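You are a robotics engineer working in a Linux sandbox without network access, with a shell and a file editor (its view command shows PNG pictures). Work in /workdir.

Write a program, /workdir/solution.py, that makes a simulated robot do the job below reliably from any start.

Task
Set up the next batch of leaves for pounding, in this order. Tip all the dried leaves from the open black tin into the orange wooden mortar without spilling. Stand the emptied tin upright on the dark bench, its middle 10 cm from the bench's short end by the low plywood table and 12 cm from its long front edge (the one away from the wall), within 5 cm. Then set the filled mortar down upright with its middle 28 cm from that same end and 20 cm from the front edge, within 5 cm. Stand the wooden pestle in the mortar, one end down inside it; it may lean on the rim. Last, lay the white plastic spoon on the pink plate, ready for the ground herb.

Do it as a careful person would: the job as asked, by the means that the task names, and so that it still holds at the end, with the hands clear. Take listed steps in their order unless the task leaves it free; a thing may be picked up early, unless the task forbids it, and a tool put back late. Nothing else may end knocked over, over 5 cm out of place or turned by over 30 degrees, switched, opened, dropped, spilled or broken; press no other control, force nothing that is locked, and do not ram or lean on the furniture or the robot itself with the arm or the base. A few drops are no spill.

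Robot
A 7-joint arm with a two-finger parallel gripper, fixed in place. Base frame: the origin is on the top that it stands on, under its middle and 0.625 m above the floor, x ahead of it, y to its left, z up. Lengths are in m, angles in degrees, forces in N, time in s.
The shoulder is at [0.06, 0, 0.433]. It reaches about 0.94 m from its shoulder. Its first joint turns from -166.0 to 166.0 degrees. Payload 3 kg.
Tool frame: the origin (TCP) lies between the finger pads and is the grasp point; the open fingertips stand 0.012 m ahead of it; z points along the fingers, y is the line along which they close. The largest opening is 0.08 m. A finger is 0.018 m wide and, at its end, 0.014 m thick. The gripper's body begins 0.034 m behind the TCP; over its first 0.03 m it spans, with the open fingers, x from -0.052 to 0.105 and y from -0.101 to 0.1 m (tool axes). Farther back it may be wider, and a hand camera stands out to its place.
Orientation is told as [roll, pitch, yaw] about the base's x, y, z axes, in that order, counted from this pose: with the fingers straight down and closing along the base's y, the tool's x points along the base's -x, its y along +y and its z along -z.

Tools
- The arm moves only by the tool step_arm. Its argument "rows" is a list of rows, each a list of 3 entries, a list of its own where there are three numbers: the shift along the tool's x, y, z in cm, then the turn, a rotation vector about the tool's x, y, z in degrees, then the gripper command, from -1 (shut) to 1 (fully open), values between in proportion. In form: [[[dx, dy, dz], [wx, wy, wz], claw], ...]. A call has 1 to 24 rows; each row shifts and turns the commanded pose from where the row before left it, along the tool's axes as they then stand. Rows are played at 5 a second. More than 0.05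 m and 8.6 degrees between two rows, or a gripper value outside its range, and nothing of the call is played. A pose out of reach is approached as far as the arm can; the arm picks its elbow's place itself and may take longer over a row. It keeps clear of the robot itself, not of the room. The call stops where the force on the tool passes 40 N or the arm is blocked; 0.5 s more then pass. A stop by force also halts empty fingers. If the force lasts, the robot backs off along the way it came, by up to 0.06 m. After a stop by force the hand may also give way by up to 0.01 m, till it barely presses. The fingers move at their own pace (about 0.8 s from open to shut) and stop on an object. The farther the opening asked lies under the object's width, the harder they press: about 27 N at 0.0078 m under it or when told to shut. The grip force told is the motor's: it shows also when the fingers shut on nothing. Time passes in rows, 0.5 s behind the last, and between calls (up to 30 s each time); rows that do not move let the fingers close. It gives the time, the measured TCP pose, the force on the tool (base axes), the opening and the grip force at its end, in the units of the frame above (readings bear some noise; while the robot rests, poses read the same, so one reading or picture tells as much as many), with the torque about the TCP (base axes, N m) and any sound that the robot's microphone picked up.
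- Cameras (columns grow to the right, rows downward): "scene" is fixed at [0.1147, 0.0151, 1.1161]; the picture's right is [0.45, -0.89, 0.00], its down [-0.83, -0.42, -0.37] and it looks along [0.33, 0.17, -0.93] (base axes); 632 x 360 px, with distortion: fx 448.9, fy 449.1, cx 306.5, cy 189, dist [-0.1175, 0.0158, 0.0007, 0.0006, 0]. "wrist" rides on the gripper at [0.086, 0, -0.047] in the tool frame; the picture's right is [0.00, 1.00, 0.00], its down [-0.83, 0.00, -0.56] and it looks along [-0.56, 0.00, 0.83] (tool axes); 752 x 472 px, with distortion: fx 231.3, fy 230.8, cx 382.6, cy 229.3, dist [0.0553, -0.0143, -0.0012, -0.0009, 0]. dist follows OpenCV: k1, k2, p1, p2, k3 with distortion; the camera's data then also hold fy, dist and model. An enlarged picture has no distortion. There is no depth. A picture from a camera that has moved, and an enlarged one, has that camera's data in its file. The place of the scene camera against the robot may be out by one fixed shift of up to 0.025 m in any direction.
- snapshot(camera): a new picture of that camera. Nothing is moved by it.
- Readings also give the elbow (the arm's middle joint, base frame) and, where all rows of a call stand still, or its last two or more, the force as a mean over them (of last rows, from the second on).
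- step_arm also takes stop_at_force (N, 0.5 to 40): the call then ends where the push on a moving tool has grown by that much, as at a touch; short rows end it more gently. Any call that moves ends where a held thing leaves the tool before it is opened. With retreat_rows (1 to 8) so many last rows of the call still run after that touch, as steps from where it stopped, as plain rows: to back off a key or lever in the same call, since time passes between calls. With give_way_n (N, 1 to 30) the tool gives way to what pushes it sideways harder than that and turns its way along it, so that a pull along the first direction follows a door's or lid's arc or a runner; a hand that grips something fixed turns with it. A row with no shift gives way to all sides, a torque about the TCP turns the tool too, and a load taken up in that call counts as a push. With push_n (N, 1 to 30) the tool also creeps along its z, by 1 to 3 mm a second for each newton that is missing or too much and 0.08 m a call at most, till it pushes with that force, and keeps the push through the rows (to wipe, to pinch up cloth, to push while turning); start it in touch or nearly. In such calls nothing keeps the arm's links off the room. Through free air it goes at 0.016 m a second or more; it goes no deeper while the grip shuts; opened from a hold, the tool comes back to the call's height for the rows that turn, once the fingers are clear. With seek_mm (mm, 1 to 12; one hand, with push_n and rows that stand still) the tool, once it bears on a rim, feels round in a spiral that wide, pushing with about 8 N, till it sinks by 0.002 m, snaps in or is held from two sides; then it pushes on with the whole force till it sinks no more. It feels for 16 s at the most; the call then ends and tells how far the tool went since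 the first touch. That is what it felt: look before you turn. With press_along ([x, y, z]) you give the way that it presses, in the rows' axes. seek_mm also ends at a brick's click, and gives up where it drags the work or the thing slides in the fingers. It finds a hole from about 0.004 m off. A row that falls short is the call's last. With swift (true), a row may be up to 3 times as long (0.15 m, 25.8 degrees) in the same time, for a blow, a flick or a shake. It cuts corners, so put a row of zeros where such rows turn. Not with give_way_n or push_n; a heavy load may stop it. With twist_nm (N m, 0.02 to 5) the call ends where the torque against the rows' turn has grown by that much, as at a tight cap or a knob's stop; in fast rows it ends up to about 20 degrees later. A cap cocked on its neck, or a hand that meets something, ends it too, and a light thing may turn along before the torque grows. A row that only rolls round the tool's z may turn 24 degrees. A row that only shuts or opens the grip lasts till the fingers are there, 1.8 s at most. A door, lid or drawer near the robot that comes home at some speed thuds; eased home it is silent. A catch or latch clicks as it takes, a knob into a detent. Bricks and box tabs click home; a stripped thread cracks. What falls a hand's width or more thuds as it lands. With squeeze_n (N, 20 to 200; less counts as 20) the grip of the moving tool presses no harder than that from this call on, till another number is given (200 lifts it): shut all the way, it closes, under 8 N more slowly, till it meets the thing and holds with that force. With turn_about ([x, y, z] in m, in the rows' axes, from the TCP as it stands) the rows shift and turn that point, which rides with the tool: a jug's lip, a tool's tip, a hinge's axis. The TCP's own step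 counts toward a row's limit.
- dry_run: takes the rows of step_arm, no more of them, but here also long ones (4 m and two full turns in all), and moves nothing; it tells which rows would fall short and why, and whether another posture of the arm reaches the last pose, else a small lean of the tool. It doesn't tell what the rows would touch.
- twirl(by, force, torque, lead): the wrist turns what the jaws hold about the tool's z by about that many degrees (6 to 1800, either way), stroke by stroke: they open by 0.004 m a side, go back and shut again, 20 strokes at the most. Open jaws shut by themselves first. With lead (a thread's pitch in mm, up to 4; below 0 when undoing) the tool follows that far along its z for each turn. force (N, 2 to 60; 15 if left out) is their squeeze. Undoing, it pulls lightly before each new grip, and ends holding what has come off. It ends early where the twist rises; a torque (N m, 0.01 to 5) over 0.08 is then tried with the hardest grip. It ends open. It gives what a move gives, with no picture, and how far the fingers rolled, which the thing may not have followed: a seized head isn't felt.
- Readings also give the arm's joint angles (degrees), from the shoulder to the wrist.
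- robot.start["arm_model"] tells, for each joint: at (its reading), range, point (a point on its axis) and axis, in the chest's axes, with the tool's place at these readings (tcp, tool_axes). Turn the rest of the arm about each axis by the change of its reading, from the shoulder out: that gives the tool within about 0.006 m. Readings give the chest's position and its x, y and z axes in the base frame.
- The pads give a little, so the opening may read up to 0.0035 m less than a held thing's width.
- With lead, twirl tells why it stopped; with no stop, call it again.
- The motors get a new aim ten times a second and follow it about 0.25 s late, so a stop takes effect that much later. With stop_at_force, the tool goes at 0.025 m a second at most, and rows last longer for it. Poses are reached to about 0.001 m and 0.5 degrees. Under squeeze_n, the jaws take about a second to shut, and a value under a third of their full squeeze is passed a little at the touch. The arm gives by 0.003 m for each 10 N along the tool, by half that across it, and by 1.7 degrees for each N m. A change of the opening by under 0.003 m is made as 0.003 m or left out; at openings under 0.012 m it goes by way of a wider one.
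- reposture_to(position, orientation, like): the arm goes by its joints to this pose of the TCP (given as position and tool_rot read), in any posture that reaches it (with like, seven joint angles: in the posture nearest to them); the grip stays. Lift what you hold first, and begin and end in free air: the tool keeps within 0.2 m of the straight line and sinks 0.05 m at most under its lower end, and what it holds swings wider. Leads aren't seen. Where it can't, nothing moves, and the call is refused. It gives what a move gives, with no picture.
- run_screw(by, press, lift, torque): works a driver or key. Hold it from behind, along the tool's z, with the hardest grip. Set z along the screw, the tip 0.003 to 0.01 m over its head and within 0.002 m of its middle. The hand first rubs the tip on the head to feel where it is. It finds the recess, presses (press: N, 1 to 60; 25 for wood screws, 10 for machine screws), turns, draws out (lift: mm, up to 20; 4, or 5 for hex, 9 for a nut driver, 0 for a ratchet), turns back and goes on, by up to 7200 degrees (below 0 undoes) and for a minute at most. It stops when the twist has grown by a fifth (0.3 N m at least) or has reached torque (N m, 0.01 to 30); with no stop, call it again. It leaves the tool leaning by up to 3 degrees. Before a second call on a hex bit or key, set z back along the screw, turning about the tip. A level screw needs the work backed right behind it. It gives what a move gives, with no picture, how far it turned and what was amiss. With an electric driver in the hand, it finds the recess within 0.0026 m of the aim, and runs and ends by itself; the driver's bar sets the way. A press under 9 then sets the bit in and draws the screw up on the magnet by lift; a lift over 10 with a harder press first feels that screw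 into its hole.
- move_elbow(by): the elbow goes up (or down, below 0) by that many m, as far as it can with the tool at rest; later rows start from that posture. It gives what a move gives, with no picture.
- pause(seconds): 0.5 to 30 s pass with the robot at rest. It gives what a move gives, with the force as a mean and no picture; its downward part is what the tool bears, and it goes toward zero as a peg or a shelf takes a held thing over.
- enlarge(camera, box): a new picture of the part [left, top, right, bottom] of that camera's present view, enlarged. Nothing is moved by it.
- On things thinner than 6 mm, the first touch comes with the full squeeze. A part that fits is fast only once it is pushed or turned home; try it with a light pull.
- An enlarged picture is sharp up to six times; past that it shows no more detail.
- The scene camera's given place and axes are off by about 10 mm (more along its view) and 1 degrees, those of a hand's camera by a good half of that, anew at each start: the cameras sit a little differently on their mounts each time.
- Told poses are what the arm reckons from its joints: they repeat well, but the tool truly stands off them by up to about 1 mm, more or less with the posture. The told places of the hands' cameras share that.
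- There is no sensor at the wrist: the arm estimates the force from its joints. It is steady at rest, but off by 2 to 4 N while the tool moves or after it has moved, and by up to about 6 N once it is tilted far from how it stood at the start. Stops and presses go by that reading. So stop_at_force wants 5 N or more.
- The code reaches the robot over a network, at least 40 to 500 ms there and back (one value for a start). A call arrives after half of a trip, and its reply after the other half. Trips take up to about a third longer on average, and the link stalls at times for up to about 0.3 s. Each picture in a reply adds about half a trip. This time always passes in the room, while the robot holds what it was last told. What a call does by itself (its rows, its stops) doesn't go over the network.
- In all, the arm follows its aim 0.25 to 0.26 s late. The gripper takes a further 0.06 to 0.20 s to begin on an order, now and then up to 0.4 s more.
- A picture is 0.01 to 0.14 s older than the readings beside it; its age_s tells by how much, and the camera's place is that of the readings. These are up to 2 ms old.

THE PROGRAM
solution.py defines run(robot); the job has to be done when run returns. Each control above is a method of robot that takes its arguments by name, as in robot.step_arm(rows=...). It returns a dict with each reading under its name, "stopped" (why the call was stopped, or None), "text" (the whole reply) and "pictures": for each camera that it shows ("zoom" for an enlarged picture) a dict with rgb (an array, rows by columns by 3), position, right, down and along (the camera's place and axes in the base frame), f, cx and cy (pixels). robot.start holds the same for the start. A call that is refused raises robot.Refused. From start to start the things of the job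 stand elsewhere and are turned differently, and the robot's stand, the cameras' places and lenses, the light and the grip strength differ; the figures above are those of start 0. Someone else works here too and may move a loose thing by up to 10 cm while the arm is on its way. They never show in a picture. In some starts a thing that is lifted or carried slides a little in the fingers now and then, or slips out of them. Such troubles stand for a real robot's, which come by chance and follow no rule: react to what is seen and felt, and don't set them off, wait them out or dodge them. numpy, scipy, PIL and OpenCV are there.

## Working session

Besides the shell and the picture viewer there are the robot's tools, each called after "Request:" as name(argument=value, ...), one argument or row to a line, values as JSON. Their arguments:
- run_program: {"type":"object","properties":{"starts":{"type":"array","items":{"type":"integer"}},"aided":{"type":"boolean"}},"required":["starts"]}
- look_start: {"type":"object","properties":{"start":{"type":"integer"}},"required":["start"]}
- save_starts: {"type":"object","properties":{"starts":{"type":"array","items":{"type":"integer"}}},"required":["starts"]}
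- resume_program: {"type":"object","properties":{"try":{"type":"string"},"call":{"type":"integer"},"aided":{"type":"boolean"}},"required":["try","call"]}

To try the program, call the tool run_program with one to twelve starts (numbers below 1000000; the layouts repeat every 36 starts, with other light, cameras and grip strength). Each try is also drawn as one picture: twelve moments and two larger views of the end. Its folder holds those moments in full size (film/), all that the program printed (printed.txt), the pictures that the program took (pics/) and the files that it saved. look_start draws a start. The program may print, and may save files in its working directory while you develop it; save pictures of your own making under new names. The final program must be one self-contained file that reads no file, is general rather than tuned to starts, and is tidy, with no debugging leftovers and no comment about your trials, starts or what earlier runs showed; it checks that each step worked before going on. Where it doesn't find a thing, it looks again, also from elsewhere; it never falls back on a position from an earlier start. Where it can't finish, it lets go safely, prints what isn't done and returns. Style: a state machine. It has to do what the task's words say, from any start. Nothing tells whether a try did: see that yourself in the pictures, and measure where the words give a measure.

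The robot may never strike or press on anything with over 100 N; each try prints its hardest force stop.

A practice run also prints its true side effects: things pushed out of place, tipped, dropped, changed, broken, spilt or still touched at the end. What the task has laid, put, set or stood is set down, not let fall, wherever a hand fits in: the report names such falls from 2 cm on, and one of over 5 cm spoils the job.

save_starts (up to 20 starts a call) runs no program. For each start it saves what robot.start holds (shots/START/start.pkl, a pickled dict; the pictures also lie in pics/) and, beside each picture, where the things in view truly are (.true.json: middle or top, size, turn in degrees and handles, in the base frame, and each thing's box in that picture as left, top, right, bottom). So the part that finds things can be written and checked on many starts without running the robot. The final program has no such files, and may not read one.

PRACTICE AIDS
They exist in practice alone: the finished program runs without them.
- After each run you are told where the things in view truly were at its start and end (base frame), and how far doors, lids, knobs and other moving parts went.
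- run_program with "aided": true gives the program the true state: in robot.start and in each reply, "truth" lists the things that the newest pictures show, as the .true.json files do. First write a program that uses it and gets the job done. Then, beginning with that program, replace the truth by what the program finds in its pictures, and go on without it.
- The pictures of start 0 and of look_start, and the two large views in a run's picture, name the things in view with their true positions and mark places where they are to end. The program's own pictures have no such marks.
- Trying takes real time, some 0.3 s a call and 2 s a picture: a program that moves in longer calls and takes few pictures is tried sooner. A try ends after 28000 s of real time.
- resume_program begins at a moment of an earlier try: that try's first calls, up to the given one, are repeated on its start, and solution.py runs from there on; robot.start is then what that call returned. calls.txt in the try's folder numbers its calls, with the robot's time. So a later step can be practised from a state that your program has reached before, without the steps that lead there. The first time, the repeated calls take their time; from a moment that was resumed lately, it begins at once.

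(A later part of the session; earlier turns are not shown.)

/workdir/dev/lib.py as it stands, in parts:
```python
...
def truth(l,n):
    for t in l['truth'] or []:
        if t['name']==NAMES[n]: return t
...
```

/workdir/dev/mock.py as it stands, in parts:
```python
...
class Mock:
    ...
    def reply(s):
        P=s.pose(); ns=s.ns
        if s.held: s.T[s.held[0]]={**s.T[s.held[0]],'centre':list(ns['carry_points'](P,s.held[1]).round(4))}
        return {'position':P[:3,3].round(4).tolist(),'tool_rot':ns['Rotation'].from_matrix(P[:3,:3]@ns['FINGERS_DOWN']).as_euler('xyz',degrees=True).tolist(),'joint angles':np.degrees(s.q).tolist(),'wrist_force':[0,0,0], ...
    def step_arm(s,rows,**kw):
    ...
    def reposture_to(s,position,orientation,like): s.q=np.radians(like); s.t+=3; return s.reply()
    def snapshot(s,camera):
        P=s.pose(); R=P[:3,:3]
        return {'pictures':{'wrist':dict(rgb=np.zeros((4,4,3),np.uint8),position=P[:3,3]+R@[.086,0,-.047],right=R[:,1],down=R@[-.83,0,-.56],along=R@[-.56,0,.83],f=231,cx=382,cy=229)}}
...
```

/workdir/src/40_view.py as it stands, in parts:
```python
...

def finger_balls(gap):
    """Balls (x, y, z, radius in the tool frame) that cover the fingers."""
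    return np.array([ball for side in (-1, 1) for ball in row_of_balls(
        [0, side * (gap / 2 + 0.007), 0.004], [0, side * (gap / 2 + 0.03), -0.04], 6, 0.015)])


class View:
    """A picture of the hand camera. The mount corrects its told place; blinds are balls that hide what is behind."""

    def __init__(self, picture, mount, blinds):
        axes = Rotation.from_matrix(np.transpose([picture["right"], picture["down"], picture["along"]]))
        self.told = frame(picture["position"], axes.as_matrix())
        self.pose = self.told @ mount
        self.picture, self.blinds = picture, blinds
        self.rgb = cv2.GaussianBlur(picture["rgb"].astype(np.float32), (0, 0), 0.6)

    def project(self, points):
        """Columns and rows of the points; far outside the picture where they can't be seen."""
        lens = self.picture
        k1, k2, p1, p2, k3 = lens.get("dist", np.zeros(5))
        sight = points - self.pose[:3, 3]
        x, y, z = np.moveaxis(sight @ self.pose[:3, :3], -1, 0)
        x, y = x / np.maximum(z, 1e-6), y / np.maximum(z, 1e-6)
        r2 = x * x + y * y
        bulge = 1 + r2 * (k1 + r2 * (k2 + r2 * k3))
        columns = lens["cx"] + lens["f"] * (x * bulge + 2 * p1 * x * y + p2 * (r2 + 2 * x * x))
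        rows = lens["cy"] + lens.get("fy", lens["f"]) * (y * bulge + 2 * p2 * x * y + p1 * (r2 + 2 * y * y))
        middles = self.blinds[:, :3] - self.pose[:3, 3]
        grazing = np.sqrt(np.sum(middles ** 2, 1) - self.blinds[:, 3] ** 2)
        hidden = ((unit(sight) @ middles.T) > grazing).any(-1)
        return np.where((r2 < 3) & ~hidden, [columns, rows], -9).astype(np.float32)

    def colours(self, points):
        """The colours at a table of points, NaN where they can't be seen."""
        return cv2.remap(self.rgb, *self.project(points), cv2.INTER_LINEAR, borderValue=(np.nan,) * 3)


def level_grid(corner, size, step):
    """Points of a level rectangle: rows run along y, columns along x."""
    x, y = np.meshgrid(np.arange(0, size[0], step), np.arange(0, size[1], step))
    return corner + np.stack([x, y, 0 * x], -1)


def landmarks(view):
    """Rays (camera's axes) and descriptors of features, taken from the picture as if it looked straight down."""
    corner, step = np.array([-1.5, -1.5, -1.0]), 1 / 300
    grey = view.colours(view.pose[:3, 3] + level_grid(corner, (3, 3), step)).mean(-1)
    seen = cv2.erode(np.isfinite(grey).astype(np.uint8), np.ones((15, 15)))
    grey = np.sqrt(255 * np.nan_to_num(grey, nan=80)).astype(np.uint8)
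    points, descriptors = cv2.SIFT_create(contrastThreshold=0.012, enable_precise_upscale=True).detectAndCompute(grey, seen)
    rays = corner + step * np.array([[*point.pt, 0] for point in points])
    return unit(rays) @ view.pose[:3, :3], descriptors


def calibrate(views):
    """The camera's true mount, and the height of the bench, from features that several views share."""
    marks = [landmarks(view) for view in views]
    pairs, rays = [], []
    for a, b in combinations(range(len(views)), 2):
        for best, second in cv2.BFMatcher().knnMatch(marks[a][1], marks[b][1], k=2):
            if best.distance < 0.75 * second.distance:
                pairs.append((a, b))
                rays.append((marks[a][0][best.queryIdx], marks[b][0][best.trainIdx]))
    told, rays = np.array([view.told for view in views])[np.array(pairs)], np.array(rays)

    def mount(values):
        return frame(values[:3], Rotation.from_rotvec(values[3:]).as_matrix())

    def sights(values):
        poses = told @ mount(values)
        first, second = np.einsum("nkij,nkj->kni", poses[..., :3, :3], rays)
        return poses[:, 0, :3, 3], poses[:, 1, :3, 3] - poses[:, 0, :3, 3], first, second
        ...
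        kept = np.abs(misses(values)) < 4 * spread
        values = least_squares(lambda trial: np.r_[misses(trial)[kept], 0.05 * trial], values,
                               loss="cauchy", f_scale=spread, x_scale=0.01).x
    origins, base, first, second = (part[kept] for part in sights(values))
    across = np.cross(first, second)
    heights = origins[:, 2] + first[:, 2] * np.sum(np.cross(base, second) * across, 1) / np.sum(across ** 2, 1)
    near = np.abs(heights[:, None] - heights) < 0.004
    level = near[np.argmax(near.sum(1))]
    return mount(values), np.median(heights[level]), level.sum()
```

```bash
cd /workdir && cp -r src dev/src_old && cat > src/00_head.py <<'E'
"""Set up a batch of leaves for pounding.

The program calibrates the hand camera from a survey of the bench, finds each thing by its outline,
plans every move on a model of the arm, and runs the job as a state machine (class Job).
"""
from collections import Counter, namedtuple
from itertools import combinations, product

import cv2
import numpy as np
from scipy.optimize import least_squares
from scipy.spatial.transform import Rotation

# The bench's frame lies on its top, at the corner of the short end and the front edge;
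# x runs along the bench and y out of its front.
GOALS = {"tin": np.array([0.10, -0.12, 0.0]), "mortar": np.array([0.28, -0.20, 0.0])}
GOAL_TOLERANCE = 0.042

# Sizes of the things (m). A thing's frame lies under its middle; the spoon's x points to its bowl.
# The pestle's frame lies in its middle, with x from its thick end to its thin end.
TIN_HALF, TIN_CORNER, TIN_REACH, TIN_HEIGHT = 0.037, 0.012, 0.047, 0.113
MORTAR_RADIUS, MORTAR_MOUTH, MORTAR_HEIGHT, MORTAR_FLOOR = 0.061, 0.049, 0.111, 0.026
PESTLE_HALF, PESTLE_RADIUS = 0.097, 0.0165
PLATE_RADIUS, PLATE_FLAT, PLATE_HEIGHT, PLATE_FLOOR = 0.113, 0.085, 0.022, 0.005

# The robot's own mount, and the wall and the boxes along it as seen from the bench's front edge.
TRUNK = np.array([0.06, 0.0, 0.0])
POLE = np.array([-0.13, 0.17, 0.0])
WALL_BEHIND_FRONT, CLUTTER_BEHIND_FRONT, CLUTTER_HEIGHT = 0.78, 0.49, 0.11


class Trouble(Exception):
    """A step did not go as it should."""


E
cat > src/10_geom.py <<'E'
# ---------------------------------------------------------------- geometry

ORIGIN = np.zeros(3)
AHEAD, LEFT, UP = np.eye(3)
FINGERS_DOWN = np.diag([-1.0, 1.0, -1.0])


def heading(degrees):
    """The level unit vector at this angle from the base's x."""
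    return np.array([np.cos(np.radians(degrees)), np.sin(np.radians(degrees)), 0.0])


def bearing(vector):
    return np.degrees(np.arctan2(vector[1], vector[0]))


def wrap(degrees):
    return (degrees + 180) % 360 - 180


def unit(vectors):
    return vectors / np.linalg.norm(vectors, axis=-1, keepdims=True)


def frame(position=ORIGIN, axes=np.eye(3)):
    pose = np.eye(4)
    pose[:3, :3], pose[:3, 3] = axes, position
    return pose


def turn(axis, degrees):
    return Rotation.from_rotvec(np.radians(degrees) * axis).as_matrix()


def upright(position, yaw=0.0):
    return frame(position, turn(UP, yaw))


def tool_pose(position, yaw=0.0, lean=0.0):
    """Fingers down, the camera on the side away from yaw; lean swings the fingers toward yaw."""
    return frame(position, turn(UP, yaw) @ turn(LEFT, -lean) @ FINGERS_DOWN)


def shifted(pose, shift):
    return frame(pose[:3, 3] + shift, pose[:3, :3])


def raised(pose, height):
    return shifted(pose, height * UP)


def backed(pose, distance):
    return pose @ frame([0, 0, -distance])


def turned(pose, axis, degrees, about):
    """The pose turned about an axis through a point."""
    spin = turn(axis, degrees)
    return frame(about + spin @ (pose[:3, 3] - about), spin @ pose[:3, :3])


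def placed(poses, points):
    """Points that are given in a frame (or in each of several), in the base's."""
    if poses.ndim == 2:
        return np.asarray(points) @ poses[:3, :3].T + poses[:3, 3]
    return points @ poses[:, :3, :3].transpose(0, 2, 1) + poses[:, None, :3, 3]


def placed_balls(pose, balls):
    return np.c_[placed(pose, balls[:, :3]), balls[:, 3]]


def row_of_balls(first, last, count, radius):
    return [[*point, radius] for point in np.linspace(first, last, count)]


def distance(first, last):
    return np.linalg.norm(last[:3, 3] - first[:3, 3])


def angle(first, last):
    return np.degrees(np.arccos(np.clip((np.trace(first[:3, :3].T @ last[:3, :3]) - 1) / 2, -1, 1)))


def blend(first, last, share):
    spin = Rotation.from_matrix(first[:3, :3].T @ last[:3, :3]).as_rotvec()
    return frame(first[:3, 3] + share * (last[:3, 3] - first[:3, 3]),
                 first[:3, :3] @ Rotation.from_rotvec(share * spin).as_matrix())


def between(first, last, steps):
    """Poses along the straight way from first (left out) to last."""
    return [blend(first, last, k / steps) for k in range(1, steps + 1)]


def swings(first, last, steps=12):
    """The ways from one tool pose to another, turning left or right about the vertical."""
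    short = wrap(bearing(last[:3, 1]) - bearing(first[:3, 1]))
    for yaw in (short - 360, short, short + 360):
        if abs(yaw) < 265:
            unturned = frame(last[:3, 3], turn(UP, -yaw) @ last[:3, :3])
            yield [turned(pose, UP, yaw * (k + 1) / steps, pose[:3, 3])
                   for k, pose in enumerate(between(first, unturned, steps))]


E
cat > src/20_kin.py <<'E'
# ---------------------------------------------------------------- the arm's model and the room

def finger_balls(gap):
    return np.array([ball for side in (-1, 1) for ball in row_of_balls(
        [0, side * (gap / 2 + 0.007), 0.004], [0, side * (gap / 2 + 0.03), -0.04], 6, 0.014)])


# Balls (x, y, z, radius in the tool frame) that cover the hand: body, flange, camera, the box opposite.
HAND = np.array(row_of_balls([0, -0.085, -0.05], [0, 0.085, -0.05], 9, 0.021)
                + row_of_balls([0, -0.08, -0.082], [0, 0.08, -0.082], 7, 0.027)
                + row_of_balls([0, 0, -0.145], [0, 0, -0.25], 3, 0.052)
                + [[0.045, 0.05, -0.13, 0.03], [0.091, 0, -0.055, 0.019], [0.06, 0, -0.07, 0.012]]
                + row_of_balls([-0.04, 0, -0.052], [-0.04, 0, -0.068], 2, 0.019))
FINGERS = finger_balls(0.045)[::2]
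LINK_RADII = np.array([0.07, 0.07, 0.07, 0.07, 0.08, 0.085, 0.06, 0.06])
CAMERA = np.array([0.086, 0, -0.047])

# Balls that cover the things, in their own frames.
BODIES = {
    "tin": np.array([ball for x, y in product((-0.017, 0.017), repeat=2)
                     for ball in row_of_balls([x, y, 0.015], [x, y, 0.098], 6, 0.022)]),
    "mortar": np.array([[*(0.045 * heading(way) + 0.016 * UP), 0.016] for way in range(0, 360, 30)]),
    "pestle": np.array(row_of_balls([-0.085, 0, 0], [0.085, 0, 0], 11, 0.019)),
    "spoon": np.array(row_of_balls([-0.063, 0, 0], [0.018, 0, 0], 8, 0.006)
                      + row_of_balls([0.03, 0, 0], [0.052, 0, 0], 3, 0.016)),
}


class Kinematics:
    """The arm's joints, worked out for many postures at once."""

    def __init__(self, start):
        model = start["arm_model"]
        chest = frame(start["chest position"], np.transpose(start["chest axes"]))
        self.at = np.radians(model["at"])
        self.low, self.high = np.radians(model["range"]).T
        self.points = placed(chest, model["point"])
        self.axes = unit(np.array(model["axis"]) @ chest[:3, :3].T)
        self.tool = chest @ frame(model["tcp"], np.transpose(model["tool_axes"]))

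    def forward(self, joints):
        """Tool poses, and a point on and the direction of each joint's axis."""
        link = np.tile(np.eye(4), (len(joints), 1, 1))
        step = link.copy()
        points, axes = [], []
        for k, (point, axis) in enumerate(zip(self.points, self.axes)):
            points.append(link[:, :3, :3] @ point + link[:, :3, 3])
            axes.append(link[:, :3, :3] @ axis)
            cross = np.cross(np.eye(3), axis)
            change = (joints[:, k] - self.at[k])[:, None, None]
            step[:, :3, :3] = np.eye(3) + np.sin(change) * cross + (1 - np.cos(change)) * (cross @ cross)
            step[:, :3, 3] = point - step[:, :3, :3] @ point
            link = link @ step
        return link @ self.tool, np.stack(points, 1), np.stack(axes, 1)

    def solve(self, joints, goals, rounds):
        """The postures that reach the goals with the least motion, and how far they miss."""
        for _ in range(rounds):
            tools, points, axes = self.forward(joints)
            spin = Rotation.from_matrix(goals[:, :3, :3] @ tools[:, :3, :3].transpose(0, 2, 1)).as_rotvec()
            error = np.concatenate([goals[:, :3, 3] - tools[:, :3, 3], spin], 1)
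            rates = np.concatenate([np.cross(axes, tools[:, None, :3, 3] - points), axes], 2)
            damped = rates.transpose(0, 2, 1) @ rates + 1e-4 * np.eye(6)
            step = (rates @ np.linalg.solve(damped, error[..., None]))[..., 0]
            step /= np.maximum(1.0, np.abs(step).max(1, keepdims=True) / 0.4)
            joints = np.clip(joints + step, self.low, self.high)
        return joints, np.abs(error).max(1)

    def postures(self, pose):
        """Postures for this pose, with the elbow swung to either side by degrees."""
        toward, yaw = bearing(pose[:3, 3] - TRUNK), bearing(pose[:3, 2] - pose[:3, 0])
        roll = wrap(toward - yaw + 45) - 45
        seeds = np.radians([[toward + side, -10, -side, 130, 0, 60, roll] for side in range(-90, 91, 18)])
        joints, miss = self.solve(np.clip(seeds, self.low, self.high), np.tile(pose, (len(seeds), 1, 1)), 25)
        return joints[miss < 1e-3]

    def body(self, joints):
        """The middles of the balls that cover the links (LINK_RADII), and the tool poses."""
        tools, points, axes = self.forward(joints)
        shoulder, upper, elbow, wrist = (points[:, k] for k in (1, 2, 3, 4))
        links = [(shoulder + upper) / 2, upper, elbow + 0.045 * axes[:, 3], elbow - 0.045 * axes[:, 3],
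                 0.65 * elbow + 0.35 * wrist, 0.35 * elbow + 0.65 * wrist,
                 wrist + 0.045 * axes[:, 5], wrist - 0.045 * axes[:, 5]]
        return np.stack(links, 1), tools


def outside(*excess):
    """The signed distance to a solid, given how far a point is past each of its faces."""
    excess = np.stack(np.broadcast_arrays(*excess))
    return np.sqrt(np.sum(np.maximum(excess, 0) ** 2, 0)) + np.minimum(excess.max(0), 0)


def own_axes(points, pose):
    return np.moveaxis((points - pose[:3, 3]) @ pose[:3, :3], -1, 0)


def from_post(points, foot, radius, height):
    x, y, z = np.moveaxis(points - foot, -1, 0)
    return outside(np.hypot(x, y) - radius, z - height)


def from_tin(points, tin):
    x, y, z = own_axes(points, tin)
    return outside(outside(np.abs(x) - TIN_HALF + TIN_CORNER, np.abs(y) - TIN_HALF + TIN_CORNER) - TIN_CORNER,
                   z - TIN_HEIGHT)


def from_mortar(points, mortar):
    return from_post(points, mortar[:3, 3], MORTAR_RADIUS, MORTAR_HEIGHT)


def from_pestle(points, pestle):
    """A pestle that leans is given more room than one that lies."""
    x, y, z = own_axes(points, pestle)
    return outside(np.abs(x) - PESTLE_HALF, np.hypot(y, z) - PESTLE_RADIUS) - 0.003 - 0.012 * abs(pestle[2, 0])


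class Room:
    """Where the bench and the things are known to be, and how much room they leave the arm."""
    SOLIDS = {"tin": from_tin, "mortar": from_mortar, "pestle": from_pestle}

    def __init__(self, bench=None, places=()):
        self.bench, self.places = bench, dict(places)

    def without(self, *names):
        return Room(self.bench, {name: place for name, place in self.places.items() if name not in names})

    def from_things(self, points):
        gaps = [self.SOLIDS[name](points, place) for name, place in self.places.items() if name in self.SOLIDS]
        return np.min([np.ones(points.shape[:-1]), *gaps], 0)

    def from_furniture(self, points):
        gaps = [from_post(points, POLE, 0.035, 3.0)]
        if self.bench is not None:
            x, y, z = own_axes(points, self.bench)
            clutter = outside(-x, y + CLUTTER_BEHIND_FRONT, z - CLUTTER_HEIGHT)
            if "plate" in self.places:
                clutter = np.maximum(clutter, -from_post(points, self.places["plate"][:3, 3], PLATE_RADIUS + 0.045, 3.0))
            gaps += [outside(-x, y, z), y + WALL_BEHIND_FRONT, clutter]
        return np.min(gaps, 0)

    def hand_gap(self, tools):
        hand = placed(tools, HAND[:, :3])
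        gaps = np.min([self.from_things(hand), self.from_furniture(hand), from_post(hand, TRUNK, 0.12, 0.5)], 0)
        finger_gaps = self.from_things(placed(tools, FINGERS[:, :3])) - FINGERS[:, 3]
        return np.minimum((gaps - HAND[:, 3]).min(1), finger_gaps.min(1) + 0.005)

    def clearance(self, links, tools):
        """The least gap of each posture; the hand may come three times as near as the links."""
        gaps = np.minimum(self.from_things(links), self.from_furniture(links))
        gaps[:, -2:] = np.minimum(gaps[:, -2:], from_post(links[:, -2:], TRUNK, 0.1, 0.5))
        return np.minimum((gaps - LINK_RADII).min(1), 3 * self.hand_gap(tools))


E
cat > src/30_arm.py <<'E'
# ---------------------------------------------------------------- moving the arm

class Arm:
    """The robot's controls, in terms of tool poses."""

    def __init__(self, robot):
        self.robot = robot
        self.claw = 1.0
        self.read(robot.start)

    def read(self, reply):
        axes = Rotation.from_euler("xyz", reply["tool_rot"], degrees=True).as_matrix() @ FINGERS_DOWN
        self.pose = frame(reply["position"], axes)
        self.joints = np.radians(reply["joint angles"])
        self.gap = reply["finger_gap"]
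        self.stopped = reply["stopped"]

    def row(self, first, last):
        step = np.linalg.inv(first) @ last
        spin = Rotation.from_matrix(step[:3, :3]).as_rotvec(degrees=True)
        return [(100 * step[:3, 3]).tolist(), spin.tolist(), self.claw]

    def follow(self, path, stride=0.03, twist=7.0, **options):
        """Go through the poses, by at most stride (m) and twist (degrees) a row. False if it was stopped."""
        path = [self.pose, *path]
        times = np.cumsum([0] + [max(distance(a, b) / stride, angle(a, b) / twist, 1e-6) for a, b in zip(path, path[1:])])
        count = int(np.ceil(times[-1]))
        poses = [path[0]]
        for moment in (np.arange(count) + 0.5) * times[-1] / count:
            k = np.searchsorted(times, moment) - 1
            poses.append(blend(path[k], path[k + 1], (moment - times[k]) / (times[k + 1] - times[k])))
        rows = [self.row(a, b) for a, b in zip(poses, [*poses[1:], path[-1]])]
        for first in range(0, len(rows), 24):
            self.read(self.robot.step_arm(rows=rows[first:first + 24], **options))
            if self.stopped:
                return False
        return True

    def go(self, path, **options):
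        """Follow a path that should be free, and see that its end is reached."""
        if not self.follow(path, **options):
            raise Trouble(f"the arm was stopped: {self.stopped}")
        if distance(self.pose, path[-1]) > 0.01 or angle(self.pose, path[-1]) > 4:
            raise Trouble("the arm fell short of a pose")

    def touch_down(self, pose, force, above=0.02):
        """Go straight down to about this pose, till the force tells of a touch; how far over it that was.
        A touch that comes early is tried again."""
        self.go([raised(pose, above)], stride=0.02)
        height = np.inf
        while not self.follow([raised(pose, -0.015)], stride=0.004, stop_at_force=force):
            height, earlier = self.pose[2, 3] - pose[2, 3], height
            if height < 0.005 or height > earlier - 0.002:
                break
        return self.pose[2, 3] - pose[2, 3]

    def reposture(self, pose, joints):
        angles = Rotation.from_matrix(pose[:3, :3] @ FINGERS_DOWN).as_euler("xyz", degrees=True)
        self.read(self.robot.reposture_to(position=pose[:3, 3].tolist(), orientation=angles.tolist(),
                                          like=np.degrees(joints).tolist()))
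        if self.stopped:
            raise Trouble(f"the arm was stopped: {self.stopped}")

    def set_gap(self, gap):
        self.claw = float(np.clip(gap / 0.04 - 1, -1, 1))
        self.read(self.robot.step_arm(rows=[[[0, 0, 0], [0, 0, 0], self.claw]] * 2))


# Legs of tool poses by name, how much the route is second best, and what was chosen with it.
Route = namedtuple("Route", "legs handicap choice", defaults=(0.0, None))


class Pilot:
    """Plays routes through on the arm's model, chooses among them, and takes the arm to where they begin."""

    def __init__(self, arm, kinematics, room):
        self.arm, self.kinematics, self.room = arm, kinematics, room
        self.chance = np.random.default_rng(0)
        self.variety = 0.0

    def play(self, joints, paths, rooms):
        """Marks (1 is comfortable, under 0 is not to be driven) and efforts of paths, each from its posture."""
        kin = self.kinematics
        marks, efforts = np.ones(len(joints)), np.zeros(len(joints))
        joints = joints.copy()
        for k, room in enumerate(rooms):
            live = np.flatnonzero(marks > 0)
            if not len(live):
                break
            moved, miss = kin.solve(joints[live], paths[live, k], 3)
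            stride = np.degrees(np.abs(moved - joints[live]).max(1))
            margin = np.degrees(np.minimum(moved - kin.low, kin.high - moved).min(1))
            marks[live] = np.min([marks[live], (margin - 1) / 14, room.clearance(*kin.body(moved)) / 0.05,
                                  (40 - stride) / 15, np.where(miss < 0.004, 1.0, -1.0)], 0)
            efforts[live] += stride / 5000 + np.abs(moved[:, 2]) / (4 * len(rooms))
            joints[live] = moved
        return marks, efforts

    def choose(self, routes, room, from_here):
        """The best route and its first posture. While it tips the tin, the hand is meant to be at the mortar."""
        paths = np.array([[pose for leg in route.legs.values() for pose in leg] for route in routes])
        postures, starts, numbers = {}, [], []
        for number, path in enumerate(paths):
            key = path[0].tobytes()
            if key not in postures:
                postures[key] = [self.arm.joints] if from_here else self.kinematics.postures(path[0])
            starts += list(postures[key])
            numbers += [number] * len(postures[key])
        if starts:
            rooms = [room.without("mortar") if name == "tip" else room for name, leg in routes[0].legs.items() for _ in leg]
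            marks, efforts = self.play(np.array(starts), paths[numbers], rooms)
            handicaps = np.array([route.handicap for route in routes]) + self.variety * self.chance.random(len(routes))
            best = np.argmax(marks - efforts - handicaps[numbers] - (marks < 0.2) - 9 * (marks <= 0))
            if marks[best] > 0:
                return routes[numbers[best]], starts[best]
        raise Trouble("there is no free route for the arm")

    def onward(self, routes, room):
        """The best of the routes that go on from the arm's present posture."""
        return self.choose(routes, room, True)[0]

    def begin(self, routes, room):
        """Choose the best of the routes, in any posture, and go to its first pose."""
        route, joints = self.choose(routes, room, False)
        self.travel(next(iter(route.legs.values()))[0], joints)
        return route

    def travel(self, pose, joints):
        """Go by the joints to a pose and posture, as high over the things as it takes."""
        arm, kin = self.arm, self.kinematics
        for rise, drop in sorted(product((0, 0.08, 0.16, 0.24), repeat=2), key=sum):
            ends = np.array([raised(arm.pose, rise), raised(pose, drop)])
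            (first, last), miss = kin.solve(np.array([arm.joints, joints]), ends, 12)
            gaps = self.room.clearance(*kin.body(np.linspace(first, last, 25)))
            if miss.max() < 0.002 and gaps.min() > 0.04:
                break
        else:
            raise Trouble("there is no free way for the arm")
        if rise:
            arm.go(ends[:1])
        pieces = 1 + int(np.degrees(np.abs(last - first)[:6].max()) / 60)
        for posture in np.linspace(first, last, pieces + 1)[1:]:
            arm.reposture(kin.forward(posture[None])[0][0], posture)
        arm.go([pose])

    def back_off(self):
        """Draw the hand back along the fingers and up, as far as there is a free route."""
        pose = self.arm.pose
        routes = [Route({"back": [backed(pose, back)], "rise": between(backed(pose, back), raised(backed(pose, back), rise), 3)},
                        2 * (0.06 - back) + (0.14 - rise))
                  for back, rise in product((0.06, 0.03, 0.0), (0.14, 0.08, 0.03, 0.0))]
        route = self.onward(routes, Room())
        self.arm.go(route.legs["back"] + route.legs["rise"], stride=0.02)


E
python - <<'E'
p='/workdir/src/40_view.py'; s=open(p).read()
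s=s[:s.index('def finger_balls')]+s[s.index('class View'):]
s=s.replace('''        hidden = ((unit(sight) @ middles.T) > grazing).any(-1)
''','''        hidden = ((unit(sight) @ middles.T) > grazing).any(-1)
''')
s=s.replace('''    def project(self, points):''','''    def past(self, balls):
        """The same view, with what lies behind these balls hidden too."""
        return View(self.picture, self.mount, np.vstack([self.blinds, balls]))

    def project(self, points):''')
s=s.replace("self.picture, self.blinds = picture, blinds","self.picture, self.mount, self.blinds = picture, mount, blinds")
s=s.replace('''        grazing = np.sqrt(np.sum(middles ** 2, 1) - self.blinds[:, 3] ** 2)
        hidden = ((unit(sight) @ middles.T) > grazing).any(-1)
''','''        grazing = np.sqrt(np.maximum(np.sum(middles ** 2, 1) - self.blinds[:, 3] ** 2, 0))
        depths = np.linalg.norm(sight, axis=-1, keepdims=True)
        hidden = ((sight @ middles.T > grazing * depths) & (depths > grazing)).any(-1)
''')
s=s.replace('lens.get("dist", np.zeros(5))','lens["dist"]').replace('lens.get("fy", lens["f"])','lens["fy"]')
open(p,'w').write(s)
E
cat > src/50_find.py <<'E'
# ---------------------------------------------------------------- finding things by their outlines

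def brightness(rgb):
    return np.log(rgb.mean(-1) + 10)


def darkness(rgb):
    return -brightness(rgb)


def whiteness(rgb):
    return np.log(rgb.min(-1) + 10)


def warmth(rgb):
    return (rgb[..., 0] - rgb[..., 2]) / (rgb.sum(-1) + 30)


def coolness(rgb):
    return -warmth(rgb)


class Outline:
    """Points on a thing's edges, in its frame, with the normals along which a tone falls off, and the fall
    that counts as faint. A thin outline is a line from which the tone falls off to both sides."""

    def __init__(self, points, normals, tone, faint, thin=False):
        self.points, self.normals, self.tone, self.faint, self.thin = points, normals, tone, faint, thin
        self.reach = np.linalg.norm(points[:, :2], axis=1).max()

    def contrast(self, inner, middle, outer):
        """From -1 to 1: how clearly the tones across an edge are as they should be."""
        fall = middle - np.maximum(inner, outer) if self.thin else inner - outer
        return fall / (np.abs(fall) + self.faint)

    def support(self, views, poses, width=0.002):
        """For each pose, the mean contrast along the outline; less where most of it is out of sight."""
        lines = [placed(poses, self.points + side * width * self.normals) for side in (-1, 0, 1)]
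        contrasts = np.hstack([self.contrast(*(self.tone(view.colours(line)) for line in lines)) for view in views])
        return np.nansum(contrasts, 1) / np.maximum(np.isfinite(contrasts).sum(1), len(self.points) / 2)

    def settle(self, views, pose):
        """The best pose nearby, and its support."""
        for step in (0.004, 0.002, 0.001, 0.0005, 0.0002):
            moves = np.array([upright([x, y, 0], np.degrees(spin / self.reach))
                              for x, y, spin in product((0, -step, step), repeat=3)])
            for _ in range(8):
                best = np.argmax(self.support(views, pose @ moves, max(step, 0.002)))
                pose = pose @ moves[best]
                if best == 0:
                    break
        return pose, self.support(views, pose[None])[0]

    def search(self, views, middle, size, yaws, step=0.002):
        """The best upright pose of a level outline within a level square, and its support."""
        grid = level_grid(middle + [-size / 2, -size / 2, self.points[0, 2]], size, step)
        cells, margin = len(grid), int(self.reach / step) + 2
        maps = np.zeros((24, cells + 2 * margin, cells + 2 * margin), np.float32)
        for view in views:
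            tones = self.tone(view.colours(grid))
            for k, way in enumerate(range(0, 360, 15)):
                inner, outer = (cv2.warpAffine(tones, np.c_[np.eye(2), side * heading(way)[:2]], tones.shape,
                                               borderValue=np.nan) for side in (1.5, -1.5))
                contrast = np.nan_to_num(self.contrast(inner, tones, outer))
                maps[k, margin:-margin, margin:-margin] += cv2.dilate(contrast, np.ones((2, 2)))
        guesses = []
        for yaw in yaws:
            spin = turn(UP, yaw).T
            total = np.zeros((cells, cells), np.float32)
            for (x, y, _), normal in zip(np.rint(self.points @ spin / step).astype(int) + margin, self.normals @ spin):
                total += maps[round(bearing(normal) / 15) % 24, y:y + cells, x:x + cells]
            guesses.append((total.max(), upright([*grid.reshape(-1, 3)[total.argmax(), :2], middle[2]], yaw)))
        guesses.sort(key=lambda guess: -guess[0])
        return max((self.settle(views, pose) for _, pose in guesses[:3]), key=lambda found: found[1])


def contour(corners, height, spacing, closed=True):
    """Evenly spaced points along a level line, and the normals to its right."""
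    corners = np.array([*corners, corners[0]] if closed else corners, float)
    lengths = np.r_[0, np.cumsum(np.linalg.norm(np.diff(corners, axis=0), axis=1))]
    marks = np.linspace(0, lengths[-1], int(lengths[-1] / spacing) + 1)
    ends = np.stack([np.interp(marks, lengths, corners[:, k]) for k in (0, 1)] + [np.full(len(marks), height)], 1)
    return (ends[1:] + ends[:-1]) / 2, unit(np.cross(np.diff(ends, axis=0), UP))


def squircle(half, power=2.0):
    """Corners, anticlockwise, of a circle, or with a higher power of a rounded square."""
    ways = np.array([heading(way)[:2] for way in range(0, 360, 3)])
    return half * ways / np.linalg.norm(ways, power, axis=1, keepdims=True)


def mirrored(*profile):
    """Corners, anticlockwise, of a shape with these half widths along its x."""
    return [(x, -half) for x, half in profile] + [(x, half) for x, half in profile[::-1]]


def joined(*contours):
    return (np.vstack(part) for part in zip(*contours))


def tin_face(across, heights):
    """Points on the side of the tin that faces its -x."""
    across, heights = np.broadcast_arrays(across, heights)
    return np.stack([-(TIN_HALF ** 6 - across ** 6) ** (1 / 6), across, heights], -1)


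def black_band(low, high, bead):
    """Contours of a black band round the tin, seen from its side: both ends, and the edge along a bright bead."""
    ends = [(tin_face(side * 0.0358, np.linspace(low, high, 6)), np.tile(side * LEFT, (6, 1))) for side in (-1, 1)]
    return *ends, (tin_face(np.linspace(-0.033, 0.033, 10), bead), np.tile(np.sign(bead - low) * UP, (10, 1)))


BENCH_CORNER = Outline(*contour([(0.5, 0), (0, 0), (0, -0.26)], 0.0, 0.008, closed=False), darkness, 0.15)
TIN_RIM = Outline(*contour(squircle(0.0366, 6), TIN_HEIGHT, 0.004), brightness, 0.1, thin=True)
TIN_SIDE = Outline(*joined(*black_band(0.006, 0.011, 0.005), *black_band(0.087, 0.091, 0.0925)), darkness, 0.15)
MORTAR_RIM = Outline(*joined(contour(squircle(MORTAR_RADIUS + 0.001), MORTAR_HEIGHT - 0.002, 0.007),
                             contour(squircle(MORTAR_MOUTH)[::-1], MORTAR_HEIGHT - 0.001, 0.006)), warmth, 0.06)
PESTLE = Outline(*contour(mirrored((-0.099, 0.004), (-0.096, 0.012), (-0.088, 0.017), (-0.06, 0.0175), (0.0, 0.0158),
                                   (0.088, 0.0155), (0.096, 0.012), (0.099, 0.004)), 0.0, 0.005), warmth, 0.1)
PESTLE_TOP = Outline(*contour(squircle(0.0168), 0.0, 0.003), warmth, 0.1)
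SPOON = Outline(*contour(mirrored((-0.0675, 0.0024), (0.0, 0.004), (0.012, 0.0055), (0.025, 0.012), (0.036, 0.0158),
                                  (0.046, 0.0168), (0.058, 0.0142), (0.066, 0.008), (0.0685, 0.002)), 0.004, 0.004),
                whiteness, 0.15)
SPOON_ON_PINK = Outline(SPOON.points, SPOON.normals, coolness, 0.02)
PLATE = Outline(*contour(squircle(PLATE_RADIUS, 2.7), PLATE_HEIGHT, 0.008), warmth, 0.04)

# How each thing may show: its outline, the support that counts, the turns to try, its frame's height over the bench.
Look = namedtuple("Look", "outline least yaws rest", defaults=(0.0,))
LAID_SPOON = Look(SPOON_ON_PINK, 0.55, range(0, 360, 5), PLATE_FLOOR)
LOOKS = {
    "tin": [Look(TIN_RIM, 0.28, range(0, 90, 6))],
    "mortar": [Look(MORTAR_RIM, 0.3, [0])],
    "pestle": [Look(PESTLE, 0.48, range(0, 360, 4), PESTLE_RADIUS)],
    "spoon": [Look(SPOON, 0.62, range(0, 360, 5)), LAID_SPOON],
    "plate": [Look(PLATE, 0.47, range(0, 90, 10))],
}


def leafy_points(view, middle, radius):
    """The points of a level disc, 2 mm apart, at which leaves show."""
    points = level_grid(middle - [radius, radius, 0], 2 * radius, 0.002)
    red, green, blue = np.moveaxis(view.colours(points), -1, 0)
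    leafy = (green - blue > 0.08 * (red + green + blue + 30)) & (green > 0.88 * red)
    return points[leafy & (np.linalg.norm(points - middle, axis=-1) < radius)]


def facing(view, middle, along):
    """A frame at this point, with its x along that way and its z toward the camera."""
    across = unit(np.cross(view.pose[:3, 3] - middle, along))
    return frame(middle, np.c_[along, across, np.cross(along, across)])


def pestle_on(foot, toward, lean):
    """The pestle with its thick end at this point, leaning from the vertical toward a bearing."""
    return frame(foot, turn(UP, toward) @ turn(LEFT, lean - 90)) @ frame(PESTLE_HALF * AHEAD)


def standing_pestle(view, mortar):
    """The pose of the pestle if it leans in the mortar, else None."""
    poses = [pestle_on(placed(mortar, MORTAR_FLOOR * UP) + off * heading(toward), toward, lean)
             for toward, lean, off in product(range(0, 360, 4), range(12, 37, 4), (-0.02, -0.01, 0.0))]
    supports = PESTLE.support([view], np.array([facing(view, pose[:3, 3], pose[:3, 0]) for pose in poses]), 0.003)
    return poses[np.argmax(supports)] if supports.max() > 0.32 else None


def slid(grip, x, z, degrees):
    """A grip after the thing has slid between the pads and turned on them."""
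    return grip @ frame([x, 0, z], turn(LEFT, degrees))


def follow_pestle(view, tool, grip):
    """The hand's grip on the pestle as it is now, by where its thin end shows."""
    grips = [shifted(slid(grip, 0, 0, spin), along * AHEAD)
             for spin, along in product(range(-40, 41, 2), np.arange(-0.01, 0.035, 0.002))]
    tops = placed(tool @ np.linalg.inv(grips), np.array([[PESTLE_HALF - 0.015, 0, 0]]))[:, 0]
    supports = PESTLE_TOP.support([view], np.array([facing(view, top, tool[:3, 1]) for top in tops]), 0.001)
    return grips[np.argmax(supports)] if supports.max() > 0.35 else grip


def tin_print(view, tin, blur):
    """The pattern on the tin's near side, freed of the lighting."""
    points = tin_face(np.arange(-0.03, 0.03, 0.0006), np.arange(0.0, 0.097, 0.0006)[:, None])
    tones = np.nan_to_num(brightness(view.colours(placed(tin, points))), nan=4.0)
    pattern = (cv2.GaussianBlur(tones, (0, 0), blur) - cv2.GaussianBlur(tones, (0, 0), 2 * blur)).ravel()
    return pattern / (np.abs(pattern) + 0.15)


def follow_tin(view, tool, grip, first_view, first_place):
    """The hand's grip on the tin as it is now, by how its print has moved since it was gripped."""
    def seen(trial, blur):
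        return tin_print(view, tool @ np.linalg.inv(trial), blur)

    wanted = tin_print(first_view, first_place, 4)
    trials = [slid(grip, *amounts) for amounts in product(0.004 * np.arange(-3, 4), (-0.005, 0, 0.005), (-8, 0, 8))]
    best = max(trials, key=lambda trial: np.corrcoef(seen(trial, 4), wanted)[0, 1])
    nudges = np.diag([0.0003, 0.0003, 0.3])
    for blur in (4, 2, 1.2):
        wanted = tin_print(first_view, first_place, blur)
        for _ in range(6):
            now = seen(best, blur)
            weights = 1 / np.hypot(0.15, wanted - now)
            rates = np.array([seen(slid(best, *nudge), blur) - seen(slid(best, *-nudge), blur) for nudge in nudges]) / 2
            best = slid(best, *np.linalg.lstsq((rates * weights).T, (wanted - now) * weights, rcond=None)[0] @ nudges)
    return best if np.corrcoef(now, wanted)[0, 1] > 0.35 else grip


E
sed -i 's/def level_grid(corner, size, step):/def level_grid(corner, size, step):/; s/np.arange(0, size\[0\], step), np.arange(0, size\[1\], step)/np.arange(0, size, step), np.arange(0, size, step)/; s/level_grid(corner, (3, 3), step)/level_grid(corner, 3, step)/; s/Points of a level rectangle/Points of a level square/' src/40_view.py
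cat > src/55_scout.py <<'E'
# ---------------------------------------------------------------- looking about

# Hand poses (position, yaw, lean) that show the bench ahead of the robot from many sides.
SURVEY = [([0.47, 0.22, 0.52], 0, -10), ([0.50, 0.28, 0.44], 90, -34), ([0.56, 0.14, 0.42], 170, -10),
          ([0.50, 0.10, 0.42], 90, 15), ([0.50, 0.30, 0.44], -60, -10), ([0.56, 0.22, 0.42], 0, -55),
          ([0.36, 0.40, 0.44], 0, -20), ([0.62, 0.34, 0.44], 40, 0)]
WHOLE_BENCH, NEARBY, LOOK_HEIGHT = 0.9, 0.44, 0.34


def camera_at(point, pose):
    """The tool turned as in this pose, with the hand camera at the point."""
    return shifted(pose, point - placed(pose, CAMERA))


class Scout:
    """Takes the hand camera to where it can see, and enters what it finds in the room."""

    def __init__(self, robot, arm, pilot, room):
        self.robot, self.arm, self.pilot, self.room = robot, arm, pilot, room
        self.mount = np.eye(4)
        self.view = None

    def look(self):
        picture = self.robot.snapshot(camera="wrist")["pictures"]["wrist"]
        self.view = View(picture, self.mount, placed_balls(self.arm.pose, finger_balls(self.arm.gap)))
        return self.view

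    def look_down(self, point):
        poses = [camera_at([*point[:2], self.room.bench[2, 3] + LOOK_HEIGHT], tool_pose(ORIGIN, yaw, -20))
                 for yaw in range(-90, 181, 30)]
        self.pilot.begin([Route({"look": [pose]}, angle(self.arm.pose, pose) / 900) for pose in poses], self.room)
        return self.look()

    def look_around(self):
        """Views from the survey's poses, as far as they can be taken; after trouble from a little aside."""
        for position, yaw, lean in SURVEY:
            aside = 0.1 * self.pilot.variety * self.pilot.chance.uniform([-1, -1, 0], 1)
            try:
                self.pilot.begin([Route({"look": [tool_pose(position + aside, yaw, lean)]})], self.room)
            except Trouble:
                if self.arm.stopped:
                    raise
            else:
                yield self.look()

    def survey(self):
        """Measure the camera's mount, then find the bench and roughly where the things are."""
        views = list(self.look_around())
        self.mount, height = calibrate(views)
        views = [View(view.picture, self.mount, view.blinds) for view in views]
        middle = np.array([0.3, 0.5, height - CLOTH])
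        bench, support = BENCH_CORNER.search(views, middle, 1.2, range(-30, 31), 0.003)
        if support < 0.35:
            raise Trouble("the bench's corner was not found")
        self.room.bench = bench
        for name in LOOKS:
            place = self.search(LOOKS[name], views)
            if place is not None:
                self.room.places[name] = place

    def search(self, looks, views, near=None):
        """The pose of a thing in the views, near a pose or anywhere on the bench; None if it doesn't show."""
        middle = placed(self.room.bench, [0.35, -0.39, 0]) if near is None else near[:3, 3]
        for look in looks:
            place, support = look.outline.search(views, np.array([*middle[:2], self.room.bench[2, 3] + look.rest]),
                                                 WHOLE_BENCH if near is None else NEARBY, look.yaws)
            if support > look.least:
                return place
        return None

    def guesses(self, name):
        """Where a thing may be: where it was last, then wherever it shows from the survey's poses."""
        if name in self.room.places:
            yield self.room.places[name]
        for view in self.look_around():
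            place = self.search(LOOKS[name], [view])
            if place is not None:
                yield place

    def locate(self, name):
        """Find a thing and measure it from straight above."""
        for guess in self.guesses(name):
            for _ in range(3):
                place = self.search(LOOKS[name], [self.look_down(guess[:3, 3])], guess)
                if place is None:
                    break
                self.room.places[name] = place
                if distance(place, guess) < 0.03:
                    return place
                guess = place
        raise Trouble(f"the {name} was not found")

    def glance(self, name):
        """Bring a thing's place up to date, from the last view if it shows there."""
        place = self.search(LOOKS[name], [self.view], self.room.places.get(name))
        self.room.places[name] = self.locate(name) if place is None else place

    def still_there(self, name):
        """Whether a new view shows the thing where it was measured."""
        view, place = self.look(), self.room.places[name]
        if name == "tin" and view.pose[2, 3] < place[2, 3] + TIN_HEIGHT:
            return TIN_SIDE.support([view], place[None])[0] > 0.42
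        fits = [(look, *look.outline.settle([view], place)) for look in LOOKS[name]]
        return any(support > 0.8 * look.least and distance(seen, place) < 0.008 and
                   (name == "mortar" or angle(seen, place) < 8) for look, seen, support in fits)


E
python - <<'E'
p='/workdir/src/40_view.py'; s=open(p).read()
s=s.replace('''    marks = [landmarks(view) for view in views]
''','''    marks = [marks for marks in map(landmarks, views)]
'''.replace('[marks for marks in map(landmarks, views)]','[landmarks(view) for view in views]'))
s=s.replace('''    told, rays = np.array(''','''    if len(views) < 4 or len(pairs) < 150:
        raise Trouble("the views share too few features to calibrate the camera")
    told, rays = np.array(''')
s=s.replace('''    return mount(values), np.median(heights[level]), level.sum()''','''    return mount(values), np.median(heights[level])''')
s=s.replace("The camera's true mount, and the height of the bench, from features that several views share.","The camera's true mount, and the height at which most features lie, from those that views share.")
open(p,'w').write(s)
p='/workdir/src/00_head.py'; s=open(p).read()
s=s.replace("PLATE_FLOOR = 0.113, 0.085, 0.022, 0.005\n","PLATE_FLOOR = 0.113, 0.085, 0.022, 0.005\nCLOTH = 0.001\n")
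open(p,'w').write(s)
E
cat > src/60_moves.py <<'E'
# ---------------------------------------------------------------- grips and routes

# How each thing is handled: the opening, the widths that the shut fingers may read, how far back along
# the fingers they start, the heights over that from which they look again, and the touch that sets it down (N).
Handling = namedtuple("Handling", "opening widths standoff heights touch")
HANDLING = {
    "tin": Handling(0.08, (0.068, 0.078), 0.06, (0.13, 0.0), 6),
    "mortar": Handling(0.05, (0.007, 0.021), 0.0, (0.13, 0.05), 10),
    "pestle": Handling(0.06, (0.025, 0.039), 0.0, (0.16, 0.06), 8),
    "spoon": Handling(0.045, (0.002, 0.038), 0.0, (0.15, 0.05), 5),
}

# A way to take a thing: its place, the tool's pose in its frame when gripping and when carrying, a handicap.
Hold = namedtuple("Hold", "place grip carried handicap")

TIN_GRIP = tool_pose([0.018 - TIN_HALF, 0, TIN_HEIGHT - 0.028], lean=60)
TIN_LIP = np.array([0.0332, -0.0332, TIN_HEIGHT])
MORTAR_SAG = 4.5
PESTLE_LEAN = 17.0
OVER_THINGS, OVER_PESTLE = 0.14, 0.24


def tin_holds(tin):
    return [Hold(tin @ upright(ORIGIN, side), TIN_GRIP, TIN_GRIP, 0.0) for side in range(0, 360, 90)]


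def mortar_holds(mortar):
    """By the wall; in carrying, the hand leans against the sag."""
    holds = []
    for way, side in product(range(0, 360, 30), (90, -90)):
        grip = tool_pose([0.055, 0, MORTAR_HEIGHT - 0.022], side)
        holds.append(Hold(mortar @ upright(ORIGIN, way), grip, turned(grip, LEFT, MORTAR_SAG, grip[:3, 3]), 0.0))
    return holds


def pestle_holds(pestle):
    """Near one end, the thin one if it can be, with the camera on that side."""
    holds = []
    for end, slant in product((0, 180), (20, 10)):
        grip = tool_pose([0.043, 0, 0], 180, slant)
        holds.append(Hold(pestle @ upright(ORIGIN, end), grip, grip, end / 300 + (20 - slant) / 50))
    return holds


def spoon_holds(spoon):
    """With the fingertips on what it lies on; best at the neck, with the fingers straight down."""
    holds = []
    for (along, handicap), side, lean in product(((0.0, 0.0), (-0.022, 0.1), (-0.045, 0.25), (0.042, 0.35)),
                                                 (0, 180), (0, 15, -15, 30, -30, 45)):
        height = 0.012 * np.cos(np.radians(lean)) + 0.007 * abs(np.sin(np.radians(lean)))
        grip = tool_pose([along, 0, height], side, lean)
        holds.append(Hold(spoon, grip, grip, handicap + abs(lean) / 120))
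    return holds


def roomiest(options, gaps, count):
    """The few options (each ends in its handicap) that do best, given how much room they leave the hand."""
    ranks = np.minimum(gaps / 0.017, 1) - [option[-1] for option in options]
    return [options[k] for k in np.argsort(-ranks)[:count]]


def choose_spots(room, names):
    """Where to stand the named things: as near their goals as keeps them off the spoon and the pestle and
    leaves room to take the spoon later. Also tells whether there is such room."""
    shifts = np.array([ORIGIN] + [reach * heading(way) for reach in (0.01, 0.02, 0.028) for way in range(0, 360, 30)])
    holds = spoon_holds(room.places["spoon"])
    hands = placed(np.array([hold.place @ hold.grip for hold in holds]), np.vstack([HAND, FINGERS])[:, :3])
    lying = np.vstack([placed_balls(room.places[name], BODIES[name]) for name in ("spoon", "pestle")
                       if name in room.places and abs(room.places[name][2, 0]) < 0.5])
    spots, gaps = [], []
    for name, radius in (("tin", TIN_REACH), ("mortar", MORTAR_RADIUS)):
        spots.append(placed(room.bench, GOALS[name] + shifts) if name in names else room.places[name][None, :3, 3])
        gaps.append(np.array([np.minimum(
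            (from_post(hands, spot, radius, TIN_HEIGHT) - np.r_[HAND[:, 3], FINGERS[:, 3] - 0.005]).min(1),
            (from_post(lying[:, :3], spot, radius, TIN_HEIGHT) - lying[:, 3]).min() + 0.006) for spot in spots[-1]]))
    gap = np.minimum(gaps[0][:, None], gaps[1][None])
    costs = [np.sum(shifts[:len(places)] ** 2, 1) / 0.04 ** 2 for places in spots]
    ranks = np.minimum(gap, 0.02) / 0.012 - [hold.handicap for hold in holds] - np.add.outer(*costs)[..., None]
    tin, mortar, hold = np.unravel_index(np.argmax(ranks), ranks.shape)
    return {"tin": spots[0][tin], "mortar": spots[1][mortar]}, gap[tin, mortar, hold] > 0.006


def plate_places(plate, heap):
    """Places for the spoon, with their handicaps: on the plate's flat middle, and off the herb that lies there."""
    places = []
    for x, y, yaw in product(np.arange(-3, 4) * 0.013, np.arange(-3, 4) * 0.013, range(0, 360, 30)):
        place = plate @ upright([x, y, PLATE_FLOOR], yaw)
        balls = placed_balls(place, BODIES["spoon"])
        overhang = (np.linalg.norm(balls[:, :2] - plate[:2, 3], axis=1) + balls[:, 3]).max() - PLATE_FLAT
        off_heap = np.linalg.norm(heap[:, None, :2] - balls[:, :2], axis=-1).min(initial=1.0)
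        places.append((place, 4 * np.hypot(x, y) + 50 * max(overhang, 0) + 30 * max(0.034 - off_heap, 0)))
    return sorted(places, key=lambda option: option[1])[:48]


def spare_places(room):
    """Places for the spoon on the front of the bench, beyond both goals, with their handicaps."""
    places = [room.bench @ upright([x, y, 0], yaw)
              for x, y, yaw in product((0.46, 0.52), (-0.09, -0.15, -0.21), range(0, 360, 45))]
    gaps = room.from_things(placed(np.array(places), BODIES["spoon"][:, :3])).min(1)
    return [(place, 0.0) for place, gap in zip(places, gaps) if gap > 0.04]


def risen(start, pose):
    """The start, lifted to the height of the pose if it is lower."""
    return raised(start, max(pose[2, 3] - start[2, 3], 0))


def carry_routes(start, grip, places, height, standoff):
    """Routes that carry a thing at this height to one of the places, set it down and leave it."""
    routes = []
    for place, handicap in places:
        goal = place @ grip
        above, clear = raised(goal, height), backed(goal, standoff)
        routes += [Route({"carry": [risen(start, above), *swing], "lower": between(above, goal, 3),
                          "leave": [clear, *between(clear, raised(clear, 0.13), 2)]}, handicap, place)
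                   for swing in swings(risen(start, above), above)]
    return routes


def pouring(mortar, toward, tilt):
    """The tin's pose when it is tilted over a corner, with that lip just short of the mortar's middle."""
    axes = turn(UP, toward + 45) @ turn(heading(45), tilt)
    lift = np.interp(tilt, [0, 30, 60, 90, 130, 150], [0.143, 0.12, 0.068, 0.013, 0.011, 0.015])
    lip = placed(mortar, (MORTAR_HEIGHT + lift) * UP) - 0.02 * heading(toward)
    return frame(lip - axes @ TIN_LIP, axes)


def pour_routes(start, grip, mortar):
    """Routes that bring the tin over the mortar, tilt it till the mortar shows beside it, and tip it out."""
    routes = []
    for toward in range(45, 196, 15):
        poses = [pouring(mortar, toward, tilt) @ grip for tilt in (0, 18, 36, 55, 70, 86, 102, 118, 134, 150)]
        routes += [Route({"carry": [risen(start, poses[0]), *swing, *poses[1:4]], "tip": poses[4:]}, 0.0, toward)
                   for swing in swings(risen(start, poses[0]), poses[0])]
    return routes


def pestle_routes(start, grip, mortar, spoon):
    """Routes that bring the camera over the mortar, lower the pestle into it and lean it away from the spoon."""
    floor = placed(mortar, MORTAR_FLOOR * UP)
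    routes = []
    for toward in range(0, 360, 20):
        look = camera_at(floor + 0.33 * UP, pestle_on(floor, toward, 40) @ grip)
        down, leaning = (pestle_on(floor, toward, lean) @ grip for lean in (0, PESTLE_LEAN))
        over, clear = raised(down, OVER_THINGS - MORTAR_FLOOR), backed(leaning, 0.07)
        handicap = 0.5 * max(heading(toward) @ unit(spoon[:3, 3] - mortar[:3, 3]) + 0.3, 0)
        routes += [Route({"carry": [raised(start, 0.0), *swing], "upend": between(look, over, 3), "lower": between(over, down, 2),
                          "leave": [leaning, clear, raised(clear, 0.1)]}, handicap, toward)
                   for swing in swings(start, look, 14)]
    return routes


E
cat > src/70_job.py <<'E'
# ---------------------------------------------------------------- the job

STEPS = {
    "leaves": "tip the leaves into the mortar",
    "tin": "stand the tin at its place",
    "mortar": "set the mortar at its place",
    "pestle": "stand the pestle in the mortar",
    "spoon": "lay the spoon on the plate",
}
MOST_TROUBLES = 8


class Load:
    """The thing in the hand: how it was taken, the view of it then, its grip now and the height to carry it at."""

    def __init__(self, name, hold, view, height):
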